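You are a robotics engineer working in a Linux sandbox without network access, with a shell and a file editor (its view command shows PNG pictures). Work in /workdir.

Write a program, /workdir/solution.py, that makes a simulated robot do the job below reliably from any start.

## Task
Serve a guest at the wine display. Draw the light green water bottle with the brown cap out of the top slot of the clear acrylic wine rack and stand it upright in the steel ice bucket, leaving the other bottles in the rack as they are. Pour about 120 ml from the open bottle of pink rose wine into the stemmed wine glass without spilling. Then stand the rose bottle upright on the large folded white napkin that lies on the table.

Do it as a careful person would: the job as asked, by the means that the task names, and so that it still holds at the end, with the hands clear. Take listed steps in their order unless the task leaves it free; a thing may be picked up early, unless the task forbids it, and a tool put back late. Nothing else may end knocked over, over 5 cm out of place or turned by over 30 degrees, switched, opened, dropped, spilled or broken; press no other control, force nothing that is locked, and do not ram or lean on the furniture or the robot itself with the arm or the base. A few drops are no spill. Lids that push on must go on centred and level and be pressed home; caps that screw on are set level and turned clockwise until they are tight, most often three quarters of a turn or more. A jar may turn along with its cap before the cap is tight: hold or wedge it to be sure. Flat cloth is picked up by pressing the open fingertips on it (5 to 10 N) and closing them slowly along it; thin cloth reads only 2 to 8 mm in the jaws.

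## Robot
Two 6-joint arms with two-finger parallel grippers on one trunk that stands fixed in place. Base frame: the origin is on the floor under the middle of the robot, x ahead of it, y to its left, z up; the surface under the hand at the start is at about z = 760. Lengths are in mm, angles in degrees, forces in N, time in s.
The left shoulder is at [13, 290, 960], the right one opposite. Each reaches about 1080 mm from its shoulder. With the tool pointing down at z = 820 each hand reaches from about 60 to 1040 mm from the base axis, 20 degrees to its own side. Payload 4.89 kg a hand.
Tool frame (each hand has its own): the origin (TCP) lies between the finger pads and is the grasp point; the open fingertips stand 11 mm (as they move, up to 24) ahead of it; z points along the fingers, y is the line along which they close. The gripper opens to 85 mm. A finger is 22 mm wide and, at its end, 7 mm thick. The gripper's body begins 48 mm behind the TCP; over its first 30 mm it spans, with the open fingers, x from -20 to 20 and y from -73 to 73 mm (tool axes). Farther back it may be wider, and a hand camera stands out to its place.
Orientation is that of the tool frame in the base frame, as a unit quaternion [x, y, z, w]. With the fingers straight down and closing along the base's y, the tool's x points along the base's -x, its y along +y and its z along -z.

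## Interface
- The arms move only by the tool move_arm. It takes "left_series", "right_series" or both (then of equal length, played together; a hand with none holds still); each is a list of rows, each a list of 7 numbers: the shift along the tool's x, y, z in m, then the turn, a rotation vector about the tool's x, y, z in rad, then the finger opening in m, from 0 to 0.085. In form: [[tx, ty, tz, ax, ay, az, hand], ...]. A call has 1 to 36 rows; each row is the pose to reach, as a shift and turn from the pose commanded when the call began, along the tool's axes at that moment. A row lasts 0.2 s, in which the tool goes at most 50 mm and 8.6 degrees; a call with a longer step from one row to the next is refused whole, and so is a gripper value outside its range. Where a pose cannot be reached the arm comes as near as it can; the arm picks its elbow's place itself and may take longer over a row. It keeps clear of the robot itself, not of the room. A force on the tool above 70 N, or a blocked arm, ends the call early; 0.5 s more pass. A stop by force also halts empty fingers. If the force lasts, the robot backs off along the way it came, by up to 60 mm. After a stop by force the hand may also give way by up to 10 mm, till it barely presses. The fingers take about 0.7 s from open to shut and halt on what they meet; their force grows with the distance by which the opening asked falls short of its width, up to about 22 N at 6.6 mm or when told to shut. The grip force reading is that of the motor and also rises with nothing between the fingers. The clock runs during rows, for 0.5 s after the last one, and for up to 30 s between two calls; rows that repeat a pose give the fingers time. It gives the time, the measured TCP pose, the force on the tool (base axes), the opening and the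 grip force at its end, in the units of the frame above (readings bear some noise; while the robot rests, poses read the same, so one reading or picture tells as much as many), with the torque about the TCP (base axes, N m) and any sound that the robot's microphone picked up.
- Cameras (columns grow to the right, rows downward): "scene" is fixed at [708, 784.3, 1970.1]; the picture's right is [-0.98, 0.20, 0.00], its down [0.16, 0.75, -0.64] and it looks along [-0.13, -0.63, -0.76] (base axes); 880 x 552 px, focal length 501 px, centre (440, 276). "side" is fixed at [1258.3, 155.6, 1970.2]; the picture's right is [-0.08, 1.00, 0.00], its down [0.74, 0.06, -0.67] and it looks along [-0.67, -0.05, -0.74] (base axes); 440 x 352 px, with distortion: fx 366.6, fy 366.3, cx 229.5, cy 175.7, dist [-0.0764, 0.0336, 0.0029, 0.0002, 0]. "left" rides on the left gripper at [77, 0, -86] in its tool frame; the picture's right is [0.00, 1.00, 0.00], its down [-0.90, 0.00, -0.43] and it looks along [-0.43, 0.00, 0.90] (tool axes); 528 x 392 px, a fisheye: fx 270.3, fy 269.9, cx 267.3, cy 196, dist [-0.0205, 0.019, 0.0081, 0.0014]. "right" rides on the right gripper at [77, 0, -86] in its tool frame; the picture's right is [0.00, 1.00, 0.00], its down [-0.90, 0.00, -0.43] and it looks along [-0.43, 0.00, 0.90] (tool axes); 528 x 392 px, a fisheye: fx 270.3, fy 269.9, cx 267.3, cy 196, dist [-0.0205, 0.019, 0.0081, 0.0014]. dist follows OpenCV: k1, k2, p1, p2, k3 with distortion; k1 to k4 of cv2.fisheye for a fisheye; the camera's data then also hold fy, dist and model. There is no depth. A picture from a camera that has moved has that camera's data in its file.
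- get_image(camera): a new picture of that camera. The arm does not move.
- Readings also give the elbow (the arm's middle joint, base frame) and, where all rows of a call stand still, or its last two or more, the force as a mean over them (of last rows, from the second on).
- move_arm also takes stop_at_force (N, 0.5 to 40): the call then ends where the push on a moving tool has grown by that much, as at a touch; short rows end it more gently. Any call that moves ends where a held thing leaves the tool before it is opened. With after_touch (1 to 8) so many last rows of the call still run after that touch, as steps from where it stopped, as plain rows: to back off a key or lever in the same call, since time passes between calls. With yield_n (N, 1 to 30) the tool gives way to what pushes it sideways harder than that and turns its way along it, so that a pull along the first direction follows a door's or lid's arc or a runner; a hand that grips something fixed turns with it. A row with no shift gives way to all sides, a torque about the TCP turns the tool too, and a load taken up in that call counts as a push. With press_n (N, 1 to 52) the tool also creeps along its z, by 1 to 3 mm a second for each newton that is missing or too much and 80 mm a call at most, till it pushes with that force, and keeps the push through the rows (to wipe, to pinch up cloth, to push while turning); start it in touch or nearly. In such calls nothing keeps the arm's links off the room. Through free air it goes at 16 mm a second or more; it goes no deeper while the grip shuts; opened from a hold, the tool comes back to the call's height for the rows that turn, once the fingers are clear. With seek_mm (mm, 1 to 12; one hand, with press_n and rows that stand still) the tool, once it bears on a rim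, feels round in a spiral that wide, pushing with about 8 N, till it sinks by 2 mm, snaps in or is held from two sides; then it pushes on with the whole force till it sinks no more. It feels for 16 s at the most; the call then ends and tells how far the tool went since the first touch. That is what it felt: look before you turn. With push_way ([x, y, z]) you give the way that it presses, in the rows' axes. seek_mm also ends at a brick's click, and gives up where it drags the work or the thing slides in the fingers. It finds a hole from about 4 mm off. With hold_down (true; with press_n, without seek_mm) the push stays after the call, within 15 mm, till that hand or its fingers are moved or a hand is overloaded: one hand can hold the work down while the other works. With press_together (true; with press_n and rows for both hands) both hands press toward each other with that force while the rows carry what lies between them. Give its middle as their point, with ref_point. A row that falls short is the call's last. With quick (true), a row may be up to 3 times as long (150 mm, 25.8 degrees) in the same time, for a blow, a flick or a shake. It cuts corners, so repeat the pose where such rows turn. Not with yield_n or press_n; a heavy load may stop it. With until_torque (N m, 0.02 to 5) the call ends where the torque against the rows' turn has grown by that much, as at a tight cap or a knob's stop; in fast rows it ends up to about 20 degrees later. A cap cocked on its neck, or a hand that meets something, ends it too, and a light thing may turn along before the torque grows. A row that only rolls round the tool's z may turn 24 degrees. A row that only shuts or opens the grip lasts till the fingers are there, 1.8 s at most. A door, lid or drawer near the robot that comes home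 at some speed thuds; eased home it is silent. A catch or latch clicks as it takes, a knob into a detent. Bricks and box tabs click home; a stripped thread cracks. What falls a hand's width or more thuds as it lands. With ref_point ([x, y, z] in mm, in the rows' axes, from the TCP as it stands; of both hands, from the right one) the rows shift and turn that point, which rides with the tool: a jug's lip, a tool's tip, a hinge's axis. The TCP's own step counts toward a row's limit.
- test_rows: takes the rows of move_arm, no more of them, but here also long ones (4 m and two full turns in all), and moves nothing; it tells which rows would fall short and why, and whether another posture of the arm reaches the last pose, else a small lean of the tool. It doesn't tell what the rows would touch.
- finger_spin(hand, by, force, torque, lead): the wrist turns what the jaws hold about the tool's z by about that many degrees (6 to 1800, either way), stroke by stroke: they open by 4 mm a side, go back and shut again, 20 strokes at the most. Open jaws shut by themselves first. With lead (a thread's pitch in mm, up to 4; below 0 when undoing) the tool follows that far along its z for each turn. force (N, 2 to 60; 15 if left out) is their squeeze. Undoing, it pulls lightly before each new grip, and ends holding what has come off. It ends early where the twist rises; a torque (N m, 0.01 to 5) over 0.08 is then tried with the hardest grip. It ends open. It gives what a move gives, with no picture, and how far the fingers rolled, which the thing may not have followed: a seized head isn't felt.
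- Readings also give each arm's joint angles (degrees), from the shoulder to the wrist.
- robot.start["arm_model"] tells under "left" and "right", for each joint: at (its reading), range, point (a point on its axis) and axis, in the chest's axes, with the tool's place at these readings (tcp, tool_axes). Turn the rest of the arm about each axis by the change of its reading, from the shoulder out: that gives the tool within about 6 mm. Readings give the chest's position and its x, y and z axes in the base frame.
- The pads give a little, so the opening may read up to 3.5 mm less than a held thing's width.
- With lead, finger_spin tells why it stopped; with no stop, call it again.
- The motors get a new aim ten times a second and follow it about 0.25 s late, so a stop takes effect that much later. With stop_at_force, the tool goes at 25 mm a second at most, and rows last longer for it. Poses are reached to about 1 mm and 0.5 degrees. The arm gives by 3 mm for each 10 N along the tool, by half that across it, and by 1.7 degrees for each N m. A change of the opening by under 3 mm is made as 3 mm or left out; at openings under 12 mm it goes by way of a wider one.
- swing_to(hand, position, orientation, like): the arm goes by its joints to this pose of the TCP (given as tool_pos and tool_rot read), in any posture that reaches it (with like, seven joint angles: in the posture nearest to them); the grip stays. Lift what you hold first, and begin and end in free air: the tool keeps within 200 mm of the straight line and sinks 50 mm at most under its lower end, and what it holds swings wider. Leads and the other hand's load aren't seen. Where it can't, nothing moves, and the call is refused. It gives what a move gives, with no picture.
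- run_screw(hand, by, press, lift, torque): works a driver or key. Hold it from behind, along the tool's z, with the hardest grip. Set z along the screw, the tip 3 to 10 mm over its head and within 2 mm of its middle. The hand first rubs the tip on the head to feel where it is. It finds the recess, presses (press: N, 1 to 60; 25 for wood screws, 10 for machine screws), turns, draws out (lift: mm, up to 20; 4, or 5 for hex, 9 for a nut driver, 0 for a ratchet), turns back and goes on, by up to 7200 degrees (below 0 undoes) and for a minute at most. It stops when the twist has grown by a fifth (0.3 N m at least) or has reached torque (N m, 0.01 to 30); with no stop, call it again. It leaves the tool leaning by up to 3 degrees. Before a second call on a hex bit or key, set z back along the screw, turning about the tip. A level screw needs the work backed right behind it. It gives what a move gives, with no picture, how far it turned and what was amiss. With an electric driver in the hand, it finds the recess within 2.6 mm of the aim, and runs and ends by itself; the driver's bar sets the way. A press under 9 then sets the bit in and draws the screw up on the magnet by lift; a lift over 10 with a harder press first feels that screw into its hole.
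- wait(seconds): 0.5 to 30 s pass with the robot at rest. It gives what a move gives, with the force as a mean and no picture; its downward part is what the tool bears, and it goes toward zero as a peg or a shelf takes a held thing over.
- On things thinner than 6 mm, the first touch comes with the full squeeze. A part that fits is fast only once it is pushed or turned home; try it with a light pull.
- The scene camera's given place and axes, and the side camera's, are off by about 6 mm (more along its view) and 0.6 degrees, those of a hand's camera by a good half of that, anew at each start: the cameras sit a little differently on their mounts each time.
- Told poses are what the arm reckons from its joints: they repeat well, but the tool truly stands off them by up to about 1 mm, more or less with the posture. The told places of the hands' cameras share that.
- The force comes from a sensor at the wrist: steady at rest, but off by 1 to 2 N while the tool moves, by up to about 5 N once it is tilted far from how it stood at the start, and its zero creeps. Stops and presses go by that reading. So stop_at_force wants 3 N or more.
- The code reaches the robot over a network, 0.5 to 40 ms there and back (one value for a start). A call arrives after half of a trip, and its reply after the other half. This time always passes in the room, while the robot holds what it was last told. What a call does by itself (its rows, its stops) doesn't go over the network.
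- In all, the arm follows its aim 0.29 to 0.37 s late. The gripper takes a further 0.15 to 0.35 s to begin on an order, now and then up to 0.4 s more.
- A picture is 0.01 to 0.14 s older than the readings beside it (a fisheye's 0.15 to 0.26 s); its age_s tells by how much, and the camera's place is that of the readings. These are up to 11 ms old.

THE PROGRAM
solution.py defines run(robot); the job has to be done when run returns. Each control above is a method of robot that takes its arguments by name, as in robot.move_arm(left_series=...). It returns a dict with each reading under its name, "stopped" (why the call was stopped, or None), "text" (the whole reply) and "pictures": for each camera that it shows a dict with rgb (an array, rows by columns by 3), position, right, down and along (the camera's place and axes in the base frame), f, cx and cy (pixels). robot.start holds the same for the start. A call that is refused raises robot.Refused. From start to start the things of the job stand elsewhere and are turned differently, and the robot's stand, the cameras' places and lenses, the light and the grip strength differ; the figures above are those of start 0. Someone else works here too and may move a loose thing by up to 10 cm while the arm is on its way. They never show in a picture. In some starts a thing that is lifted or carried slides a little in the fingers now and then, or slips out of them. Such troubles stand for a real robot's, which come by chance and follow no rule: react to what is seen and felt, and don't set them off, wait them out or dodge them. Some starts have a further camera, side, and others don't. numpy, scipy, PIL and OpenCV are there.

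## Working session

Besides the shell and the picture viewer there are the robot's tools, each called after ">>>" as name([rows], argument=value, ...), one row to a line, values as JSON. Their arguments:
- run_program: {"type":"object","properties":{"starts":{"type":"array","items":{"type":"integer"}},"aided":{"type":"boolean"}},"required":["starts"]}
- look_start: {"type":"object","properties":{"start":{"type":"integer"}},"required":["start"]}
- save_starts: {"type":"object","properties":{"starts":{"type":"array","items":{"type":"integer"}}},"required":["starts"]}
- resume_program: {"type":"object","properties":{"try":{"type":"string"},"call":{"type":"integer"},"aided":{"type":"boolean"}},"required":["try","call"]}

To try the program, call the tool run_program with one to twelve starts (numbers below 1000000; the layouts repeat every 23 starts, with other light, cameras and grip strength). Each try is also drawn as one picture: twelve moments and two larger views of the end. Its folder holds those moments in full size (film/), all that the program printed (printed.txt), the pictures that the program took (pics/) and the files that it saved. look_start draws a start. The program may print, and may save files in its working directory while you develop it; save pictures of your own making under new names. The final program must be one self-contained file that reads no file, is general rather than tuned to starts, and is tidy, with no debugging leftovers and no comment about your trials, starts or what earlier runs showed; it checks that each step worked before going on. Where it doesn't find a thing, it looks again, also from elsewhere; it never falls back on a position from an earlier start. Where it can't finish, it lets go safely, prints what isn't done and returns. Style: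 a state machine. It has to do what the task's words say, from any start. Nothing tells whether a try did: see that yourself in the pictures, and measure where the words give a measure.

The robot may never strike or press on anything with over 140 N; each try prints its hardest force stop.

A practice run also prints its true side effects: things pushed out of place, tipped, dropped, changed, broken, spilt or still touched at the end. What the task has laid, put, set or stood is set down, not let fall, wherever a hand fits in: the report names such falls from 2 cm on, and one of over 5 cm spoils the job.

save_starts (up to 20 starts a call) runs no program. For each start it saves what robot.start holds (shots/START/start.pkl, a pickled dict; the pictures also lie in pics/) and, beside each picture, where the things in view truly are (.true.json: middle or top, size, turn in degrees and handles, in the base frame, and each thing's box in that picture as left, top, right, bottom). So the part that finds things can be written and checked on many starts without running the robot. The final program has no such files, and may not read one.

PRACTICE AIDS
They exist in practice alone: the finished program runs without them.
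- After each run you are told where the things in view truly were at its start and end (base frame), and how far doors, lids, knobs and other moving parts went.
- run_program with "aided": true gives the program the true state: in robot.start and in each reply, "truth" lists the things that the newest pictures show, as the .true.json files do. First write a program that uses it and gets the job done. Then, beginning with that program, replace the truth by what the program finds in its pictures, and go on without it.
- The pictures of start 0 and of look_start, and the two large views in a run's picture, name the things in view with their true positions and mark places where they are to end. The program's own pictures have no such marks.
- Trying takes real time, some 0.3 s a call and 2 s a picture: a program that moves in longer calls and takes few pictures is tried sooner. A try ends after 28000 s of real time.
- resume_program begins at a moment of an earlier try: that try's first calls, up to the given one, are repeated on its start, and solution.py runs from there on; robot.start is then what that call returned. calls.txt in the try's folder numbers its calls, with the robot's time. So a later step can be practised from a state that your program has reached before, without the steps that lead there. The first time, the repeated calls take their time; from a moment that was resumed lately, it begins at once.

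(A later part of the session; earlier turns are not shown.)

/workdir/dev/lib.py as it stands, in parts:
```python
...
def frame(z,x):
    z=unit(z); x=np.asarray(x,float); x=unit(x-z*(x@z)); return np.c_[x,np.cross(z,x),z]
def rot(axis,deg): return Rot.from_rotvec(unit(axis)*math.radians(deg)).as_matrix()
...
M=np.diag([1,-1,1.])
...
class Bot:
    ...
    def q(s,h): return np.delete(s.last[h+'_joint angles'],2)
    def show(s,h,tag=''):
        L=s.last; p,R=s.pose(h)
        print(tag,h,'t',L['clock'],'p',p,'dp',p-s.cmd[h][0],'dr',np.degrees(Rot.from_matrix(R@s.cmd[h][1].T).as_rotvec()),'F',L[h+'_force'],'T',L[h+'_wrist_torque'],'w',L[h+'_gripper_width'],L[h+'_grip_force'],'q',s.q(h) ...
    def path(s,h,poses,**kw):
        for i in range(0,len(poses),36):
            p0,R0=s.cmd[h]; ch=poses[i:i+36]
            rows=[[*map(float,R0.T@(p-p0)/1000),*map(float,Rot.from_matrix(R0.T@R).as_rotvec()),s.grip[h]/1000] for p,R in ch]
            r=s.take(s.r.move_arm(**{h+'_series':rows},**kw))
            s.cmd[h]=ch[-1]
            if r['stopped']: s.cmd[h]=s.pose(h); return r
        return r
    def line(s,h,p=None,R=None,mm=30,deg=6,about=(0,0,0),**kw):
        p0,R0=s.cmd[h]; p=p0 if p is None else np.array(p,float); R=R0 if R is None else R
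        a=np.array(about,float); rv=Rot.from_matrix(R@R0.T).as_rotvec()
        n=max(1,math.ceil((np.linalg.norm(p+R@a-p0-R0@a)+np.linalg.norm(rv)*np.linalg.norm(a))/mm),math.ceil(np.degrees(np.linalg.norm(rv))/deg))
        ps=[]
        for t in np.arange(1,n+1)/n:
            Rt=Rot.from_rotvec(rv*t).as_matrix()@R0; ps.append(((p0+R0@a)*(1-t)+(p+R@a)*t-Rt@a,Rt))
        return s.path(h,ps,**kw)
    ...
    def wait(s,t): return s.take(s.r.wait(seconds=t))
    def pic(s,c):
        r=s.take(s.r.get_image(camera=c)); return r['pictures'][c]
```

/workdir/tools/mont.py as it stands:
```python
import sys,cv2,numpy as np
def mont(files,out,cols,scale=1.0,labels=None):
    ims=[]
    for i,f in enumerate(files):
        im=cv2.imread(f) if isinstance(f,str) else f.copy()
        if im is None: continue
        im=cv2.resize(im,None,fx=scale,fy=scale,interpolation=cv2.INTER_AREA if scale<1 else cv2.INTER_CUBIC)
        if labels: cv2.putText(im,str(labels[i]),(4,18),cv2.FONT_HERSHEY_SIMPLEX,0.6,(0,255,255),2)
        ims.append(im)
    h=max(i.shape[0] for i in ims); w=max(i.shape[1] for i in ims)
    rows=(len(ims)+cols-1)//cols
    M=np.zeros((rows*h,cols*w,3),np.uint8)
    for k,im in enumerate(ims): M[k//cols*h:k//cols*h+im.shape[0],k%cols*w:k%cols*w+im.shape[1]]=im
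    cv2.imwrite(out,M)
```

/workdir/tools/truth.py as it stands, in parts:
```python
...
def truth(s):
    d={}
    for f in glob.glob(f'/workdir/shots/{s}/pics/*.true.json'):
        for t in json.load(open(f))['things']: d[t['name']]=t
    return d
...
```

>>> run_program(starts=[15], aided=true)

```text
start 15: the program ran to its end; ended at 102 s after 79 calls; force stops 0; side effects: travel rose is still touched; picture: runs/005_start15/film.png
truly, at the start (base frame, mm): mineral water bottle middle [796.0, -3.0, 1203.0], turned 90.0 degrees; wine bucket top [417.0, 209.0, 764.0], turned -26.0 degrees; rose wine bottle middle [301.0, 27.0, 908.0], turned 86.0 degrees; wine glass middle [534.0, -106.0, 862.0], turned 102.0 degrees; folded napkin middle [306.0, -374.0, 763.0], turned -3.0 degrees; bottle opener middle [750.0, 325.0, 1247.0], turned -15.0 degrees; screw cap middle [653.0, 74.0, 1127.0], turned 90.0 degrees; screw cap middle [662.0, -3.0, 1202.0], turned 90.0 degrees; bottle stopper middle [735.0, 365.0, 1009.0], turned -102.0 degrees; wooden block sign middle [730.0, 530.0, 1265.0], turned -86.0 degrees; bottle stopper middle [730.0, 485.0, 1073.0], turned -80.0 degrees; ice bucket handle middle [390.0, 157.0, 927.0], turned to 93.0 degrees (shut 93.0, open -93.0); foil capsule middle [669.0, -79.0, 979.0], turned 90.0 degrees; foil capsule middle [684.0, -3.0, 1051.0], turned 90.0 degrees; white wine bottle middle [798.0, 74.0, 1128.0], turned 90.0 degrees; ice bucket middle [417.0, 209.0, 855.0], turned -26.0 degrees
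truly, at the end (base frame, mm): mineral water bottle middle [796.0, -3.0, 1203.0], turned 90.0 degrees; rose wine bottle middle [427.0, -67.0, 1066.0], turned 85.0 degrees; wine glass middle [534.0, -106.0, 862.0], turned 102.0 degrees; folded napkin middle [306.0, -374.0, 763.0], turned -3.0 degrees; ice bucket handle middle [390.0, 157.0, 927.0], turned to 93.0 degrees (shut 93.0, open -93.0); screw cap middle [653.0, 74.0, 1127.0], turned 90.0 degrees; foil capsule middle [684.0, -3.0, 1051.0], turned 90.0 degrees; screw cap middle [671.0, -3.0, 900.0], turned 90.0 degrees; foil capsule middle [669.0, -79.0, 979.0], turned 90.0 degrees; ice bucket middle [417.0, 209.0, 855.0], turned -26.0 degrees; screw cap middle [662.0, -3.0, 1202.0], turned 90.0 degrees; dip dish middle [520.0, -260.0, 780.0], turned -90.0 degrees; booklet middle [766.0, 178.0, 855.0], turned 0.0 degrees; wine list middle [774.0, 163.0, 855.0], its own corners [[683.0, 164.0, 764.0], [865.0, 164.0, 764.0], [865.0, 166.0, 946.0], [683.0, 167.0, 946.0]], 4% lying open; booklet middle [772.0, 192.0, 855.0], turned 0.0 degrees; gold-topped wine bottle middle [807.0, -3.0, 1051.0], turned 90.0 degrees
truly, parts that move: ice bucket handle turns from 93 (shut) to -93 (open) degrees: 93 at the start, 93 to 93 on the way, 93 at the end
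 F [-0.2, 0.7, -10.7] T [0.02, -0.13, -0.1] w 75.6 40.5 q [  4.  12. 147.  68. -24.  62.]
64 right t 47.2 p [361.4 -43.3 917.7] dp [ 0.5  -0.3   0.09] dr [-0.13 -0.13  0.16] F [-0.1, 0.5, -10.3] T [-0.05, -0.09, -0.08] w 75.6 41.2 q [  4.  10. 147.  67. -24.  64.]
66 right t 52.0 p [358.9 -42.5 923.1] dp [ 0.18 -0.3  -0.63] dr [ 0.2  -0.24  0.07] F [-0.3, 0.7, -10.4] T [-0.02, -0.1, -0.14] w 75.6 40.4 q [  4.   9. 147.  66. -24.  66.]
68 right t 56.8 p [356.8 -41.2 929.5] dp [ 0.05  0.29 -0.43] dr [-0.22 -0.07  0.13] F [-0.6, 0.7, -10.9] T [0.03, -0.15, -0.19] w 75.6 41.1 q [  4.   7. 147.  63. -24.  68.]
70 right t 61.5 p [354.9 -40.8 936.4] dp [-0.08  0.04  0.2 ] dr [-0.13 -0.06  0.06] F [-0.3, 0.9, -10.2] T [-0.05, -0.11, -0.14] w 75.6 40.6 q [  5.   6. 146.  62. -24.  70.]
72 right t 66.2 p [353.9 -40.2 942.7] dp [0.48 0.07 0.17] dr [ 0.03 -0.01  0.05] F [-0.2, 0.9, -10.6] T [-0.01, -0.11, -0.11] w 75.6 40.7 q [  5.   4. 146.  60. -25.  72.]
74 right t 70.8 p [351.6 -39.6 948.7] dp [-0.46  0.18 -0.21] dr [-0.08 -0.    0.08] F [-0.4, 0.6, -10.2] T [-0.04, -0.08, -0.15] w 75.6 40.7 q [  5.   3. 146.  59. -25.  74.]
76 right t 75.6 p [351.  -39.9 955.3] dp [ 0.08 -0.54 -0.04] dr [0.08 0.13 0.15] F [-0.4, 0.5, -9.9] T [-0.1, -0.06, -0.14] w 75.6 40.6 q [  5.   1. 146.  57. -25.  76.]
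78 right t 80.2 p [349.8 -39.2 961.5] dp [-0.19 -0.18 -0.31] dr [ 0.05 -0.04  0.02] F [-0.2, 0.4, -10.4] T [-0.04, -0.07, -0.1] w 75.6 40.7 q [  5.  -0. 146.  56. -25.  78.]
80 right t 85.0 p [349.5 -38.5 967.8] dp [ 0.23  0.26 -0.52] dr [0.13 0.1  0.07] F [-0.7, 0.6, -10.6] T [0.0, -0.08, -0.19] w 75.6 40.5 q [  5.  -1. 146.  54. -25.  80.]
82 right t 89.6 p [348.8 -38.8 974.5] dp [ 0.04 -0.22 -0.34] dr [ 0.19  0.06 -0.08] F [-0.1, 0.3, -10.4] T [-0.03, -0.05, -0.07] w 75.6 40.3 q [  5.  -3. 145.  53. -25.  82.]
60 right t 93.0 p [366.  -44.4 908.4] dp [ 0.15  0.4  -0.22] dr [-0.1   0.25  0.08] F [-0.3, 1.0, -9.9] T [-0.11, -0.1, -0.14] w 75.6 40.7 q [  4.  12. 146.  68. -23.  60.]
up1 right t 101.5 p [ 427.1  -67.4 1027.7] dp [ 0.22 -0.39 -0.3 ] dr [ 0.    0.   -0.15] F [-0.2, 0.5, -10.1] T [-0.06, 0.02, -0.1] w 75.6 40.4 q [ -2.  -2. 133.  41. -18.  -0.]
{'name': 'wine glass', 'centre': [534.0, -106.0, 862.0], 'size': [81.0, 79.0, 205.0], 'yaw': 102.0, 'tilt': 0, 'foot_top_z': [760.0, 965.0], 'handles': [[534.0, -106.0, 818.0]]} {'name': 'rose wine bottle', 'centre': [427.0, -67.0, 1066.0], 'size': [76.0, 76.0, 297.0], 'yaw': 85.0, 'tilt': 0, 'foot_top_z': [918.0, 1215.0]}
```

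```bash
cd /workdir; grep -E '^(zero|shut|lift|up0|50|60| right)' runs/005_start15/printed.txt | cut -c1-190; ls runs/005_start15/pics/*.png | xargs -n1 basename | tr '\n' ' '; python3 - <<'E'
import sys,glob; sys.path.insert(0,'tools')
from mont import mont
R=sorted(glob.glob('runs/005_start15/pics/*_right.png'))[1:]
L=sorted(glob.glob('runs/005_start15/pics/*_left.png'))[1:]
mont([R[0],R[1],R[2],R[3],R[5],R[-1],L[0],L[1],L[-3]],'v/a.png',3,1.0)
E
```

```text
 right t 3.2 p [ 275.3  -43.3 1200.1] dp [-0.05  0.18  0.1 ] dr [ 0.05 -0.07  0.03] F [-0.2, 0.6, 0.7] T [-0.08, 0.02, -0.11] w 85.3 0.0 q [  6. -35. 126.   2. -26.   0.]
 right t 6.7 p [274.7 -43.7 870.2] dp [-0.65 -0.22  0.2 ] dr [ 0.09 -0.13  0.08] F [-0.1, 0.9, 0.1] T [0.01, -0.02, -0.12] w 85.3 0.1 q [  6.  19. 160.  89. -26.   0.]
zero right t 11.9 p [301.2  26.9 870. ] dp [ 0.2 -0.1  0. ] dr [-0.02 -0.11 -0.04] F [-0.6, 0.4, -0.3] T [0.04, -0.03, -0.15] w 85.3 0.0 q [ 24.  22. 147.  79. -44.  -0.]
shut right t 14.2 p [301.   27.1 870. ] dp [0.  0.1 0. ] dr [ 0.05 -0.07  0.12] F [-0.8, 0.1, 0.2] T [0.02, -0.21, -0.19] w 75.6 40.5 q [ 24.  22. 147.  79. -44.   0.]
lift right t 17.0 p [300.5  26.6 900. ] dp [-0.5 -0.4  0. ] dr [ 0.05 -0.07  0.12] F [-0.7, 0.7, -10.2] T [-0.02, 0.01, -0.15] w 75.6 40.8 q [ 24.  15. 146.  71. -44.  -0.]
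lift right t 19.9 p [ 301.1   26.4 1020.3] dp [ 0.1 -0.6  0.3] dr [-0.02 -0.11  0.19] F [-0.3, 0.4, -10.6] T [0.02, -0.03, -0.12] w 75.6 40.3 q [ 24.  -8. 140.  42. -44.  -0.]
up0 right t 29.2 p [ 427.2  -66.9 1027.9] dp [ 0.32  0.11 -0.1 ] dr [ 0.05 -0.07  0.12] F [-0.5, 0.7, -10.0] T [-0.06, 0.01, -0.17] w 75.6 40.8 q [ -2.  -2. 133.  41. -18.   0.]
50 right t 33.6 p [362.8 -43.8 935.6] dp [ 0.06 -0.13  0.08] dr [ 0.07 -0.06  0.02] F [0.0, 0.3, -9.7] T [-0.11, -0.08, -0.06] w 75.6 40.2 q [  4.   6. 146.  62. -24.  50.]
60 right t 37.8 p [365.4 -44.4 908.8] dp [-0.45  0.4   0.18] dr [-0.01 -0.05  0.18] F [-0.1, 0.9, -9.6] T [-0.14, -0.08, -0.1] w 75.6 40.7 q [  4.  12. 147.  69. -23.  60.]
60 right t 93.0 p [366.  -44.4 908.4] dp [ 0.15  0.4  -0.22] dr [-0.1   0.25  0.08] F [-0.3, 1.0, -9.9] T [-0.11, -0.1, -0.14] w 75.6 40.7 q [  4.  12. 146.  68. -23.  60.]
000_left.png 000_right.png 000_scene.png 000_side.png 003_right.png 006_right.png 008_right.png 011_right.png 014_right.png 018_right.png 024_left.png 032_left.png 034_left.png 037_left.png 039_left.png 041_left.png 044_left.png 046_left.png 048_left.png 051_left.png 053_left.png 055_left.png 058_left.png 060_left.png 062_left.png 065_left.png 067_left.png 069_left.png 072_left.png 074_left.png 076_left.png 079_left.png 081_left.png 083_left.png 087_left.png 092_right.png 093_left.png 094_scene.png 
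```

View /workdir/v/a.png

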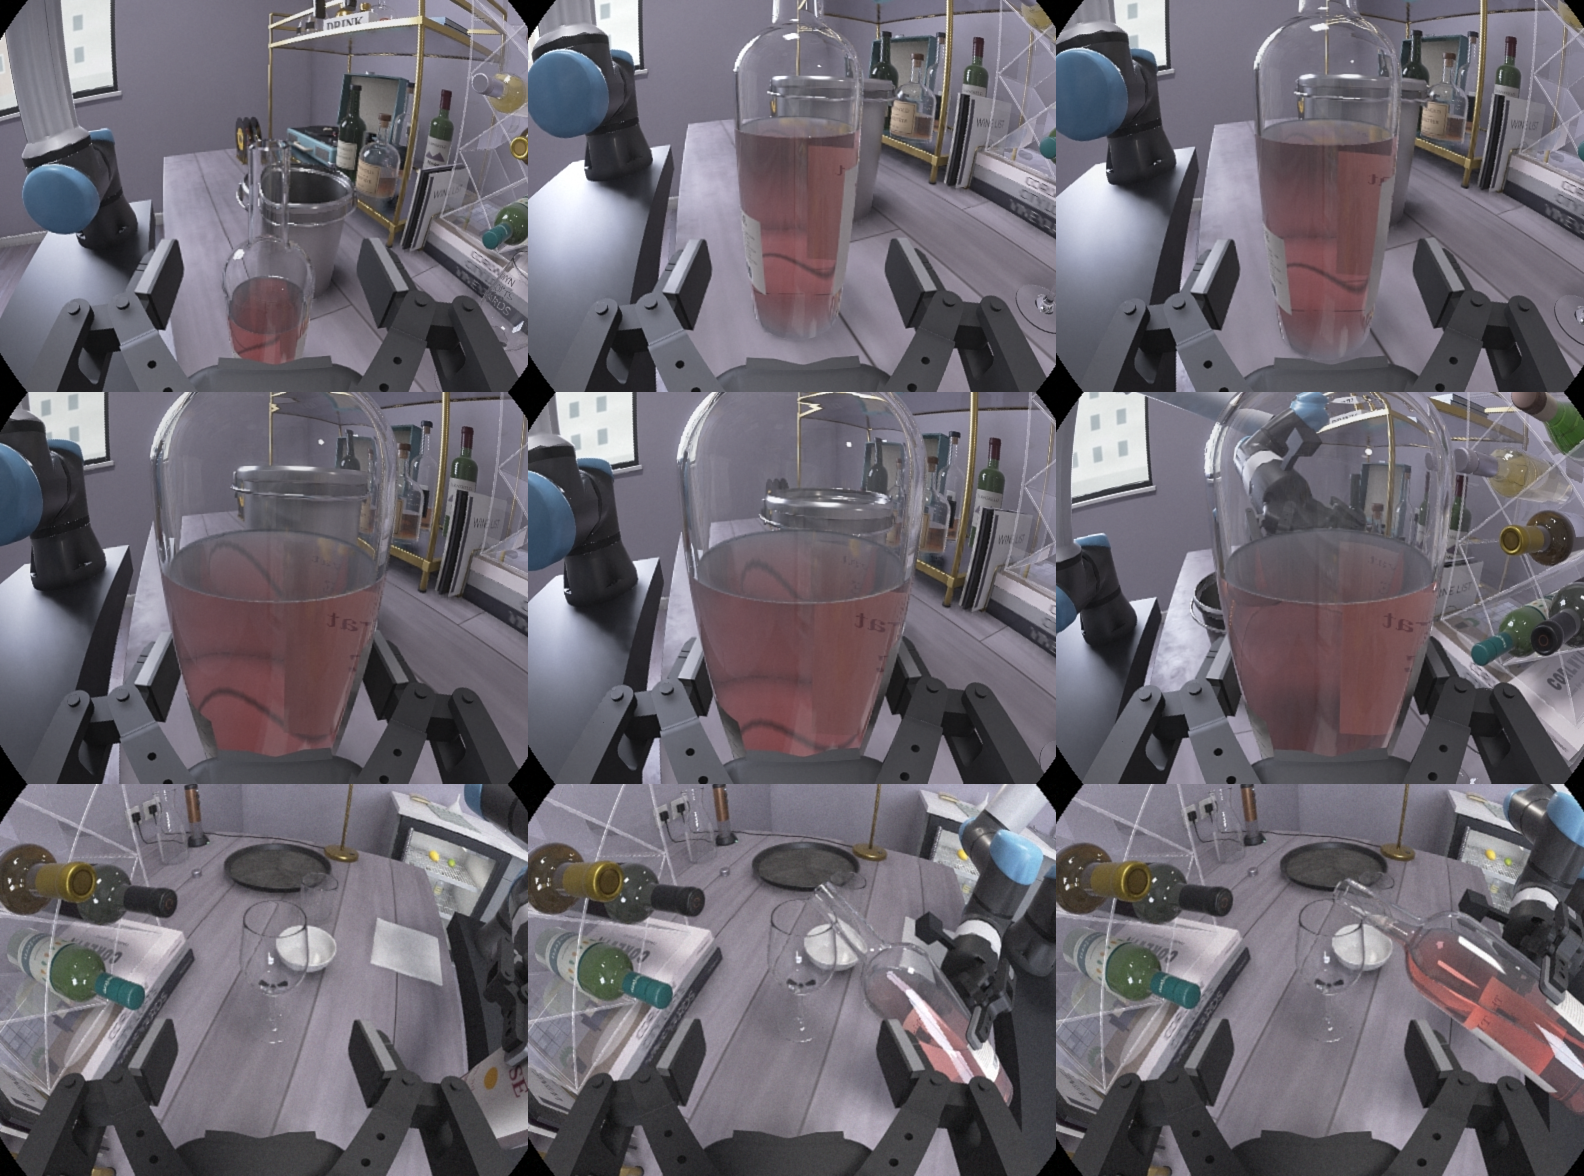

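```bash
cd /workdir; grep -n '89.6' runs/005_start15/calls.txt; cat > dev/e3.py <<'E'
def run(robot):
    b=Bot(robot); b.grip['right']=0
    g=np.array([534,-106,862.])
    h='right'; up=np.array([0,0,1.])
    def yaw(a): return np.array([math.cos(math.radians(a)),math.sin(math.radians(a)),0])
    z=yaw(70); R0=frame(z,up); d=np.cross(z,up)
    lip=np.array([187,0,0])+R0.T@d*14
    def pose(t,dz,back=10):
        Rt=rot(z,t)@R0
        return np.array([g[0],g[1],965+dz])-back*d-Rt@lip,Rt
    b.cmd[h]=pose(82,22)
    def P(c,name):
        p=b.pic(c); pickle.dump((p,b.last),open(name+'.pkl','wb'))
    for t in range(83,91,1):
        b.line(h,*pose(t,22),about=lip,deg=1); P('left',f'a{t}_0'); b.wait(1); P('left',f'a{t}_1'); b.wait(4); b.show(h,f'{t}'); P('left',f'a{t}_2')
    b.line(h,*pose(60,25),about=lip,mm=20,deg=4); b.wait(1); b.show(h,'60'); P('left','b60')
    b.line(h,*pose(50,80,30),about=lip,mm=20,deg=4)
    b.line(h,*pose(0,250,100),about=lip,mm=20,deg=4); b.wait(2); b.show(h,'up1'); P(h,'up'); b.pic('left'); b.pic('scene')
    for k in range(6): b.wait(5); print(b.last['right_force'])
    print(b.truth['wine glass'],b.truth['rose wine bottle'])
E
cat dev/lib.py dev/e3.py > solution.py
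```

```text
69:69 89.6 s wait
70:70 89.6 s get_image
```

>>> resume_program(try="005_start15", call=70, aided=true)

```text
start 15: the program ran to its end; ended at 192 s after 63 calls; force stops 0; side effects: travel rose is still touched; picture: runs/006_start15/film.png
truly, at the start (base frame, mm): mineral water bottle middle [796.0, -3.0, 1203.0], turned 90.0 degrees; wine bucket top [417.0, 209.0, 764.0], turned -26.0 degrees; rose wine bottle middle [301.0, 27.0, 908.0], turned 86.0 degrees; wine glass middle [534.0, -106.0, 862.0], turned 102.0 degrees; folded napkin middle [306.0, -374.0, 763.0], turned -3.0 degrees; bottle opener middle [750.0, 325.0, 1247.0], turned -15.0 degrees; screw cap middle [653.0, 74.0, 1127.0], turned 90.0 degrees; screw cap middle [662.0, -3.0, 1202.0], turned 90.0 degrees; bottle stopper middle [735.0, 365.0, 1009.0], turned -102.0 degrees; wooden block sign middle [730.0, 530.0, 1265.0], turned -86.0 degrees; bottle stopper middle [730.0, 485.0, 1073.0], turned -80.0 degrees; ice bucket handle middle [390.0, 157.0, 927.0], turned to 93.0 degrees (shut 93.0, open -93.0); foil capsule middle [669.0, -79.0, 979.0], turned 90.0 degrees; foil capsule middle [684.0, -3.0, 1051.0], turned 90.0 degrees; white wine bottle middle [798.0, 74.0, 1128.0], turned 90.0 degrees; ice bucket middle [417.0, 209.0, 855.0], turned -26.0 degrees
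truly, at the end (base frame, mm): mineral water bottle middle [796.0, -3.0, 1203.0], turned 90.0 degrees; rose wine bottle middle [427.0, -67.0, 1067.0], turned 85.0 degrees; wine glass middle [534.0, -106.0, 862.0], turned 102.0 degrees; folded napkin middle [306.0, -374.0, 763.0], turned -3.0 degrees; ice bucket handle middle [390.0, 157.0, 927.0], turned to 93.0 degrees (shut 93.0, open -93.0); screw cap middle [653.0, 74.0, 1127.0], turned 90.0 degrees; foil capsule middle [684.0, -3.0, 1051.0], turned 90.0 degrees; screw cap middle [671.0, -3.0, 900.0], turned 90.0 degrees; foil capsule middle [669.0, -79.0, 979.0], turned 90.0 degrees; ice bucket middle [417.0, 209.0, 855.0], turned -26.0 degrees; screw cap middle [662.0, -3.0, 1202.0], turned 90.0 degrees; dip dish middle [520.0, -260.0, 780.0], turned -90.0 degrees; booklet middle [766.0, 178.0, 855.0], turned 0.0 degrees; wine list middle [774.0, 163.0, 855.0], its own corners [[683.0, 164.0, 764.0], [865.0, 164.0, 764.0], [865.0, 166.0, 946.0], [683.0, 167.0, 946.0]], 4% lying open; booklet middle [772.0, 192.0, 855.0], turned 0.0 degrees; gold-topped wine bottle middle [807.0, -3.0, 1051.0], turned 90.0 degrees
truly, parts that move: ice bucket handle turns from 93 (shut) to -93 (open) degrees: 93 at the start, 93 to 93 on the way, 93 at the end
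83 right t 96.7 p [348.8 -38.1 978. ] dp [ 0.21  0.42 -0.11] dr [ 0.01 -0.01 -0.17] F [-0.4, 0.6, -10.3] T [-0.05, -0.04, -0.13] w 75.6 41.1 q [  6.  -3. 145.  52. -26.  83.]
84 right t 103.9 p [349.  -38.4 981. ] dp [ 0.53  0.07 -0.38] dr [ 0.    0.07 -0.06] F [-0.2, 0.2, -10.3] T [-0.02, -0.05, -0.11] w 75.6 40.7 q [  6.  -4. 145.  51. -26.  84.]
85 right t 111.2 p [348.3 -38.6 984.7] dp [-0.1  -0.15  0.05] dr [-0.07  0.16 -0.13] F [-0.2, 0.0, -9.9] T [-0.03, -0.04, -0.08] w 75.6 41.3 q [  6.  -5. 144.  49. -26.  85.]
86 right t 118.3 p [348.4 -38.6 987.9] dp [ 0.01 -0.16 -0.02] dr [ 0.02 -0.2  -0.12] F [-0.2, 0.3, -9.6] T [-0.01, -0.02, -0.12] w 75.6 40.3 q [  5.  -5. 144.  49. -26.  86.]
87 right t 125.2 p [348.2 -38.7 991.6] dp [-0.23 -0.24  0.41] dr [-0.13 -0.02 -0.13] F [-0.1, 0.1, -9.1] T [-0.03, -0.02, -0.08] w 75.6 40.2 q [  5.  -6. 144.  48. -26.  87.]
88 right t 132.4 p [348.3 -38.8 994.9] dp [-0.23 -0.31  0.43] dr [-0.01 -0.22 -0.12] F [-0.6, 0.5, -8.9] T [0.02, -0.05, -0.16] w 75.6 40.4 q [  5.  -6. 144.  48. -26.  88.]
89 right t 139.3 p [348.5 -38.6 998.3] dp [-0.18 -0.05  0.57] dr [ 0.   -0.07 -0.12] F [-0.4, 0.7, -8.2] T [0.0, -0.02, -0.15] w 75.6 39.8 q [  5.  -7. 143.  46. -26.  89.]
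90 right t 146.4 p [ 348.6  -38.6 1001.9] dp [-0.28  0.02  0.9 ] dr [-0.25 -0.04 -0.11] F [-0.5, 0.7, -7.7] T [-0.01, -0.02, -0.16] w 75.6 41.1 q [  5.  -8. 143.  45. -26.  90.]
60 right t 150.2 p [365.9 -45.1 908.4] dp [ 0.05 -0.3  -0.22] dr [-0.02  0.22  0.08] F [-0.1, 0.1, -7.1] T [-0.17, -0.12, -0.06] w 75.6 40.2 q [  3.  12. 147.  69. -23.  60.]
up1 right t 158.7 p [ 427.4  -67.1 1028. ] dp [ 0.52 -0.09  0.  ] dr [ 0.29  0.01 -0.22] F [-0.6, 0.4, -7.8] T [-0.01, -0.02, -0.16] w 75.6 40.2 q [ -2.  -2. 133.  42. -19.   1.]
[-0.6, 0.3, -7.9]
[-0.4, 0.3, -7.9]
[-0.6, 0.4, -7.9]
[-0.5, 0.2, -7.8]
[-0.5, 0.1, -7.9]
[-0.5, 0.3, -7.6]
{'name': 'wine glass', 'centre': [534.0, -106.0, 862.0], 'size': [81.0, 79.0, 205.0], 'yaw': 102.0, 'tilt': 0, 'foot_top_z': [760.0, 965.0], 'handles': [[534.0, -106.0, 818.0]]} {'name': 'rose wine bottle', 'centre': [427.0, -67.0, 1067.0], 'size': [76.0, 76.0, 297.0], 'yaw': 85.0, 'tilt': 0, 'foot_top_z': [918.0, 1215.0]}
```

```bash
cd /workdir; ls runs/006_start15 | tr '\n' ' '; python3 - <<'E'
import sys,glob,pickle,cv2; sys.path.insert(0,'tools')
from mont import mont
def im(n): return pickle.load(open(f'runs/006_start15/{n}.pkl','rb'))[0]['rgb'][...,::-1].copy()
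N=['a84_2','a85_1','a85_2','a86_0','a86_2','a87_1','a87_2','a88_2','a89_2','a90_0','a90_2','b60']
mont([im(n)[70:250,200:380] for n in N],'v/a.png',4,2.2,N)
cv2.imwrite('v/b.png',im('up'))
E
```

```text
a83_0.pkl a83_1.pkl a83_2.pkl a84_0.pkl a84_1.pkl a84_2.pkl a85_0.pkl a85_1.pkl a85_2.pkl a86_0.pkl a86_1.pkl a86_2.pkl a87_0.pkl a87_1.pkl a87_2.pkl a88_0.pkl a88_1.pkl a88_2.pkl a89_0.pkl a89_1.pkl a89_2.pkl a90_0.pkl a90_1.pkl a90_2.pkl b60.pkl calls.txt film film.png pics printed.txt solution.py up.pkl 
```

View /workdir/v/a.png

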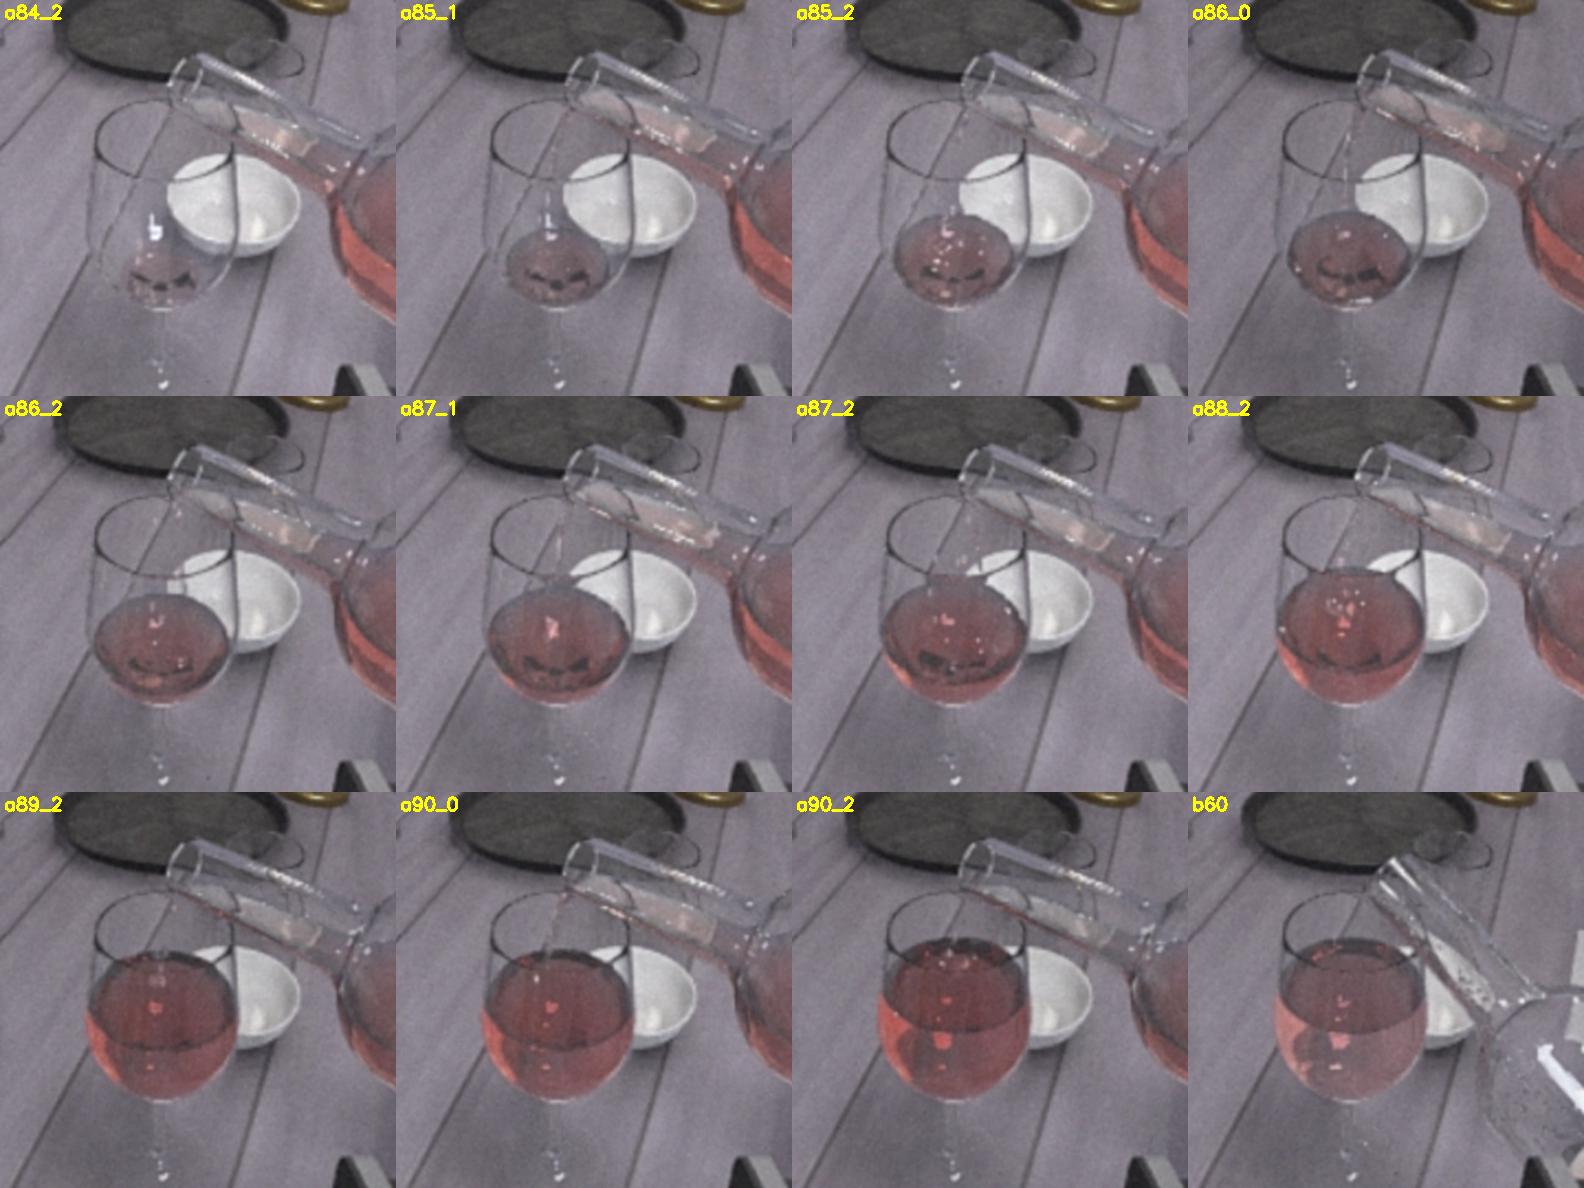

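View /workdir/v/b.png

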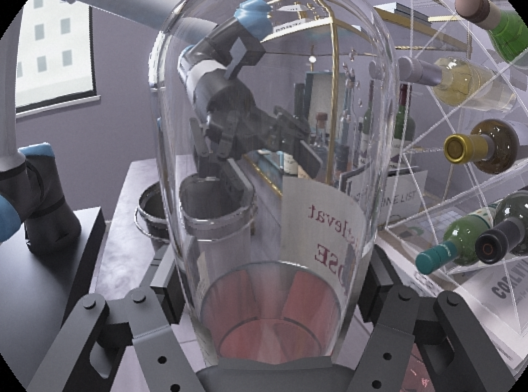

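```bash
cd /workdir; cat > tools/cam.py <<'E'
import numpy as np,cv2,json,pickle
def load(path):
    d=json.load(open(path+'.json')); d={k:(np.array(v) if isinstance(v,list) else v) for k,v in d.items()}; d['rgb']=cv2.imread(path+'.png')[...,::-1].copy(); return d
def proj(p,P):
    P=np.asarray(P,float); q=(P-p['position'])@np.array([p['right'],p['down'],p['along']]).T
    if p.get('model')=='fisheye':
        r=np.hypot(q[...,0],q[...,1])+1e-9; t=np.arctan2(r,q[...,2]); k=p['dist']; s=t*(1+k[0]*t**2+k[1]*t**4+k[2]*t**6+k[3]*t**8)/r
    else: s=1/q[...,2]
    return np.stack([p['cx']+p['f']*q[...,0]*s,p['cy']+p.get('fy',p['f'])*q[...,1]*s],-1)
def ray(p,uv):
    x=(uv[0]-p['cx'])/p['f'];y=(uv[1]-p['cy'])/p.get('fy',p['f'])
    if p.get('model')=='fisheye':
        td=np.hypot(x,y);t=td;k=p['dist']
        for _ in range(20): t=td/(1+k[0]*t**2+k[1]*t**4+k[2]*t**6+k[3]*t**8)
        d=np.array([x/td*np.sin(t),y/td*np.sin(t),np.cos(t)])
    else: d=np.array([x,y,1])
    return d@np.array([p['right'],p['down'],p['along']])
def hit(p,uv,axis,val):
    d=ray(p,uv); return p['position']+d*(val-p['position'][axis])/d[axis]
def warp(p,P):
    uv=proj(p,P).astype(np.float32); return cv2.remap(p['rgb'],uv[...,0],uv[...,1],cv2.INTER_CUBIC)
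def plane(p,c,u,v,nu,nv,s):
    a=(np.arange(nu)-nu/2)*s;b=(np.arange(nv)-nv/2)*s
    return warp(p,np.array(c,float)+a[None,:,None]*np.array(u)+b[:,None,None]*np.array(v))[...,::-1].copy()
def grid(im,s,step=10):
    h,w=im.shape[:2]; o=im.copy()
    for k in range(-40,41):
        x=int(round(w/2+k*step/s));y=int(round(h/2+k*step/s));c=(0,255,255) if k%5==0 else (0,200,0)
        cv2.line(o,(x,0),(x,h),c,1);cv2.line(o,(0,y),(w,y),c,1)
    return cv2.addWeighted(im,0.75,o,0.25,0)
E
python3 - <<'E'
import sys,glob; sys.path.insert(0,'tools')
from mont import mont
from cam import *
np.set_printoptions(precision=0,suppress=True)
p=load('shots/0/pics/000_scene')
print('plate',[hit(p,uv,2,797) for uv in [(648,494),(763,464),(505,193)]],'pole',hit(p,(643,283),2,797),'table',[hit(p,uv,2,760) for uv in [(463,137),(700,550)]],'lamp',hit(p,(388,157),2,770))
def tri(obs):
    A=np.zeros((3,3));b=np.zeros(3)
    for p,uv in obs:
        d=ray(p,uv);d/=np.linalg.norm(d);M=np.eye(3)-np.outer(d,d);A+=M;b+=M@p['position']
    return np.linalg.solve(A,b)
L=lambda s:load(f'shots/{s}/pics/000_scene')
print('head',tri([(L(5),((686-616)/.7,(452-386)/.7)),(L(9),(526/.7,(880-772)/.7)),(L(11),((1087-616)/.7,(955-772)/.7)),(L(15),(156/.7,(1215-1158)/.7))]))
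l=load('shots/15/pics/000_left'); r=load('shots/15/pics/000_right')
print('cart',hit(l,((912-634)/1.2,222/1.2),2,812),hit(l,((1225-634)/1.2,222/1.2),2,812),'books',hit(r,(368/1.2,245/1.2),2,790))
ims=[grid(plane(l,[417,209,950],[0,1,0],[1,0,0],500,500,0.4),0.4), grid(plane(r,[534,-106,965],[0,1,0],[1,0,0],500,500,0.2),0.2)]
p=load('runs/005_start15/pics/003_right'); z=np.array([np.cos(np.radians(70)),np.sin(np.radians(70)),0]); u=np.cross(z,[0,0,1])
ims.append(grid(plane(p,[301,27,960],u,[0,0,-1],500,500,0.5),0.5))
mont(ims,'v/a.png',3)
E
```

```text
plate [array([180., 536., 797.]), array([-113.,  529.,  797.]), array([ 200., -516.,  797.])] pole [-90. -32. 797.] table [array([ 253., -930.,  760.]), array([107., 659., 760.])] lamp [ 576. -846.  770.]
head [ -47.   -6. 1541.]
cart [652. 209. 812.] [645. 883. 812.] books [ 706. -196.  790.]
```

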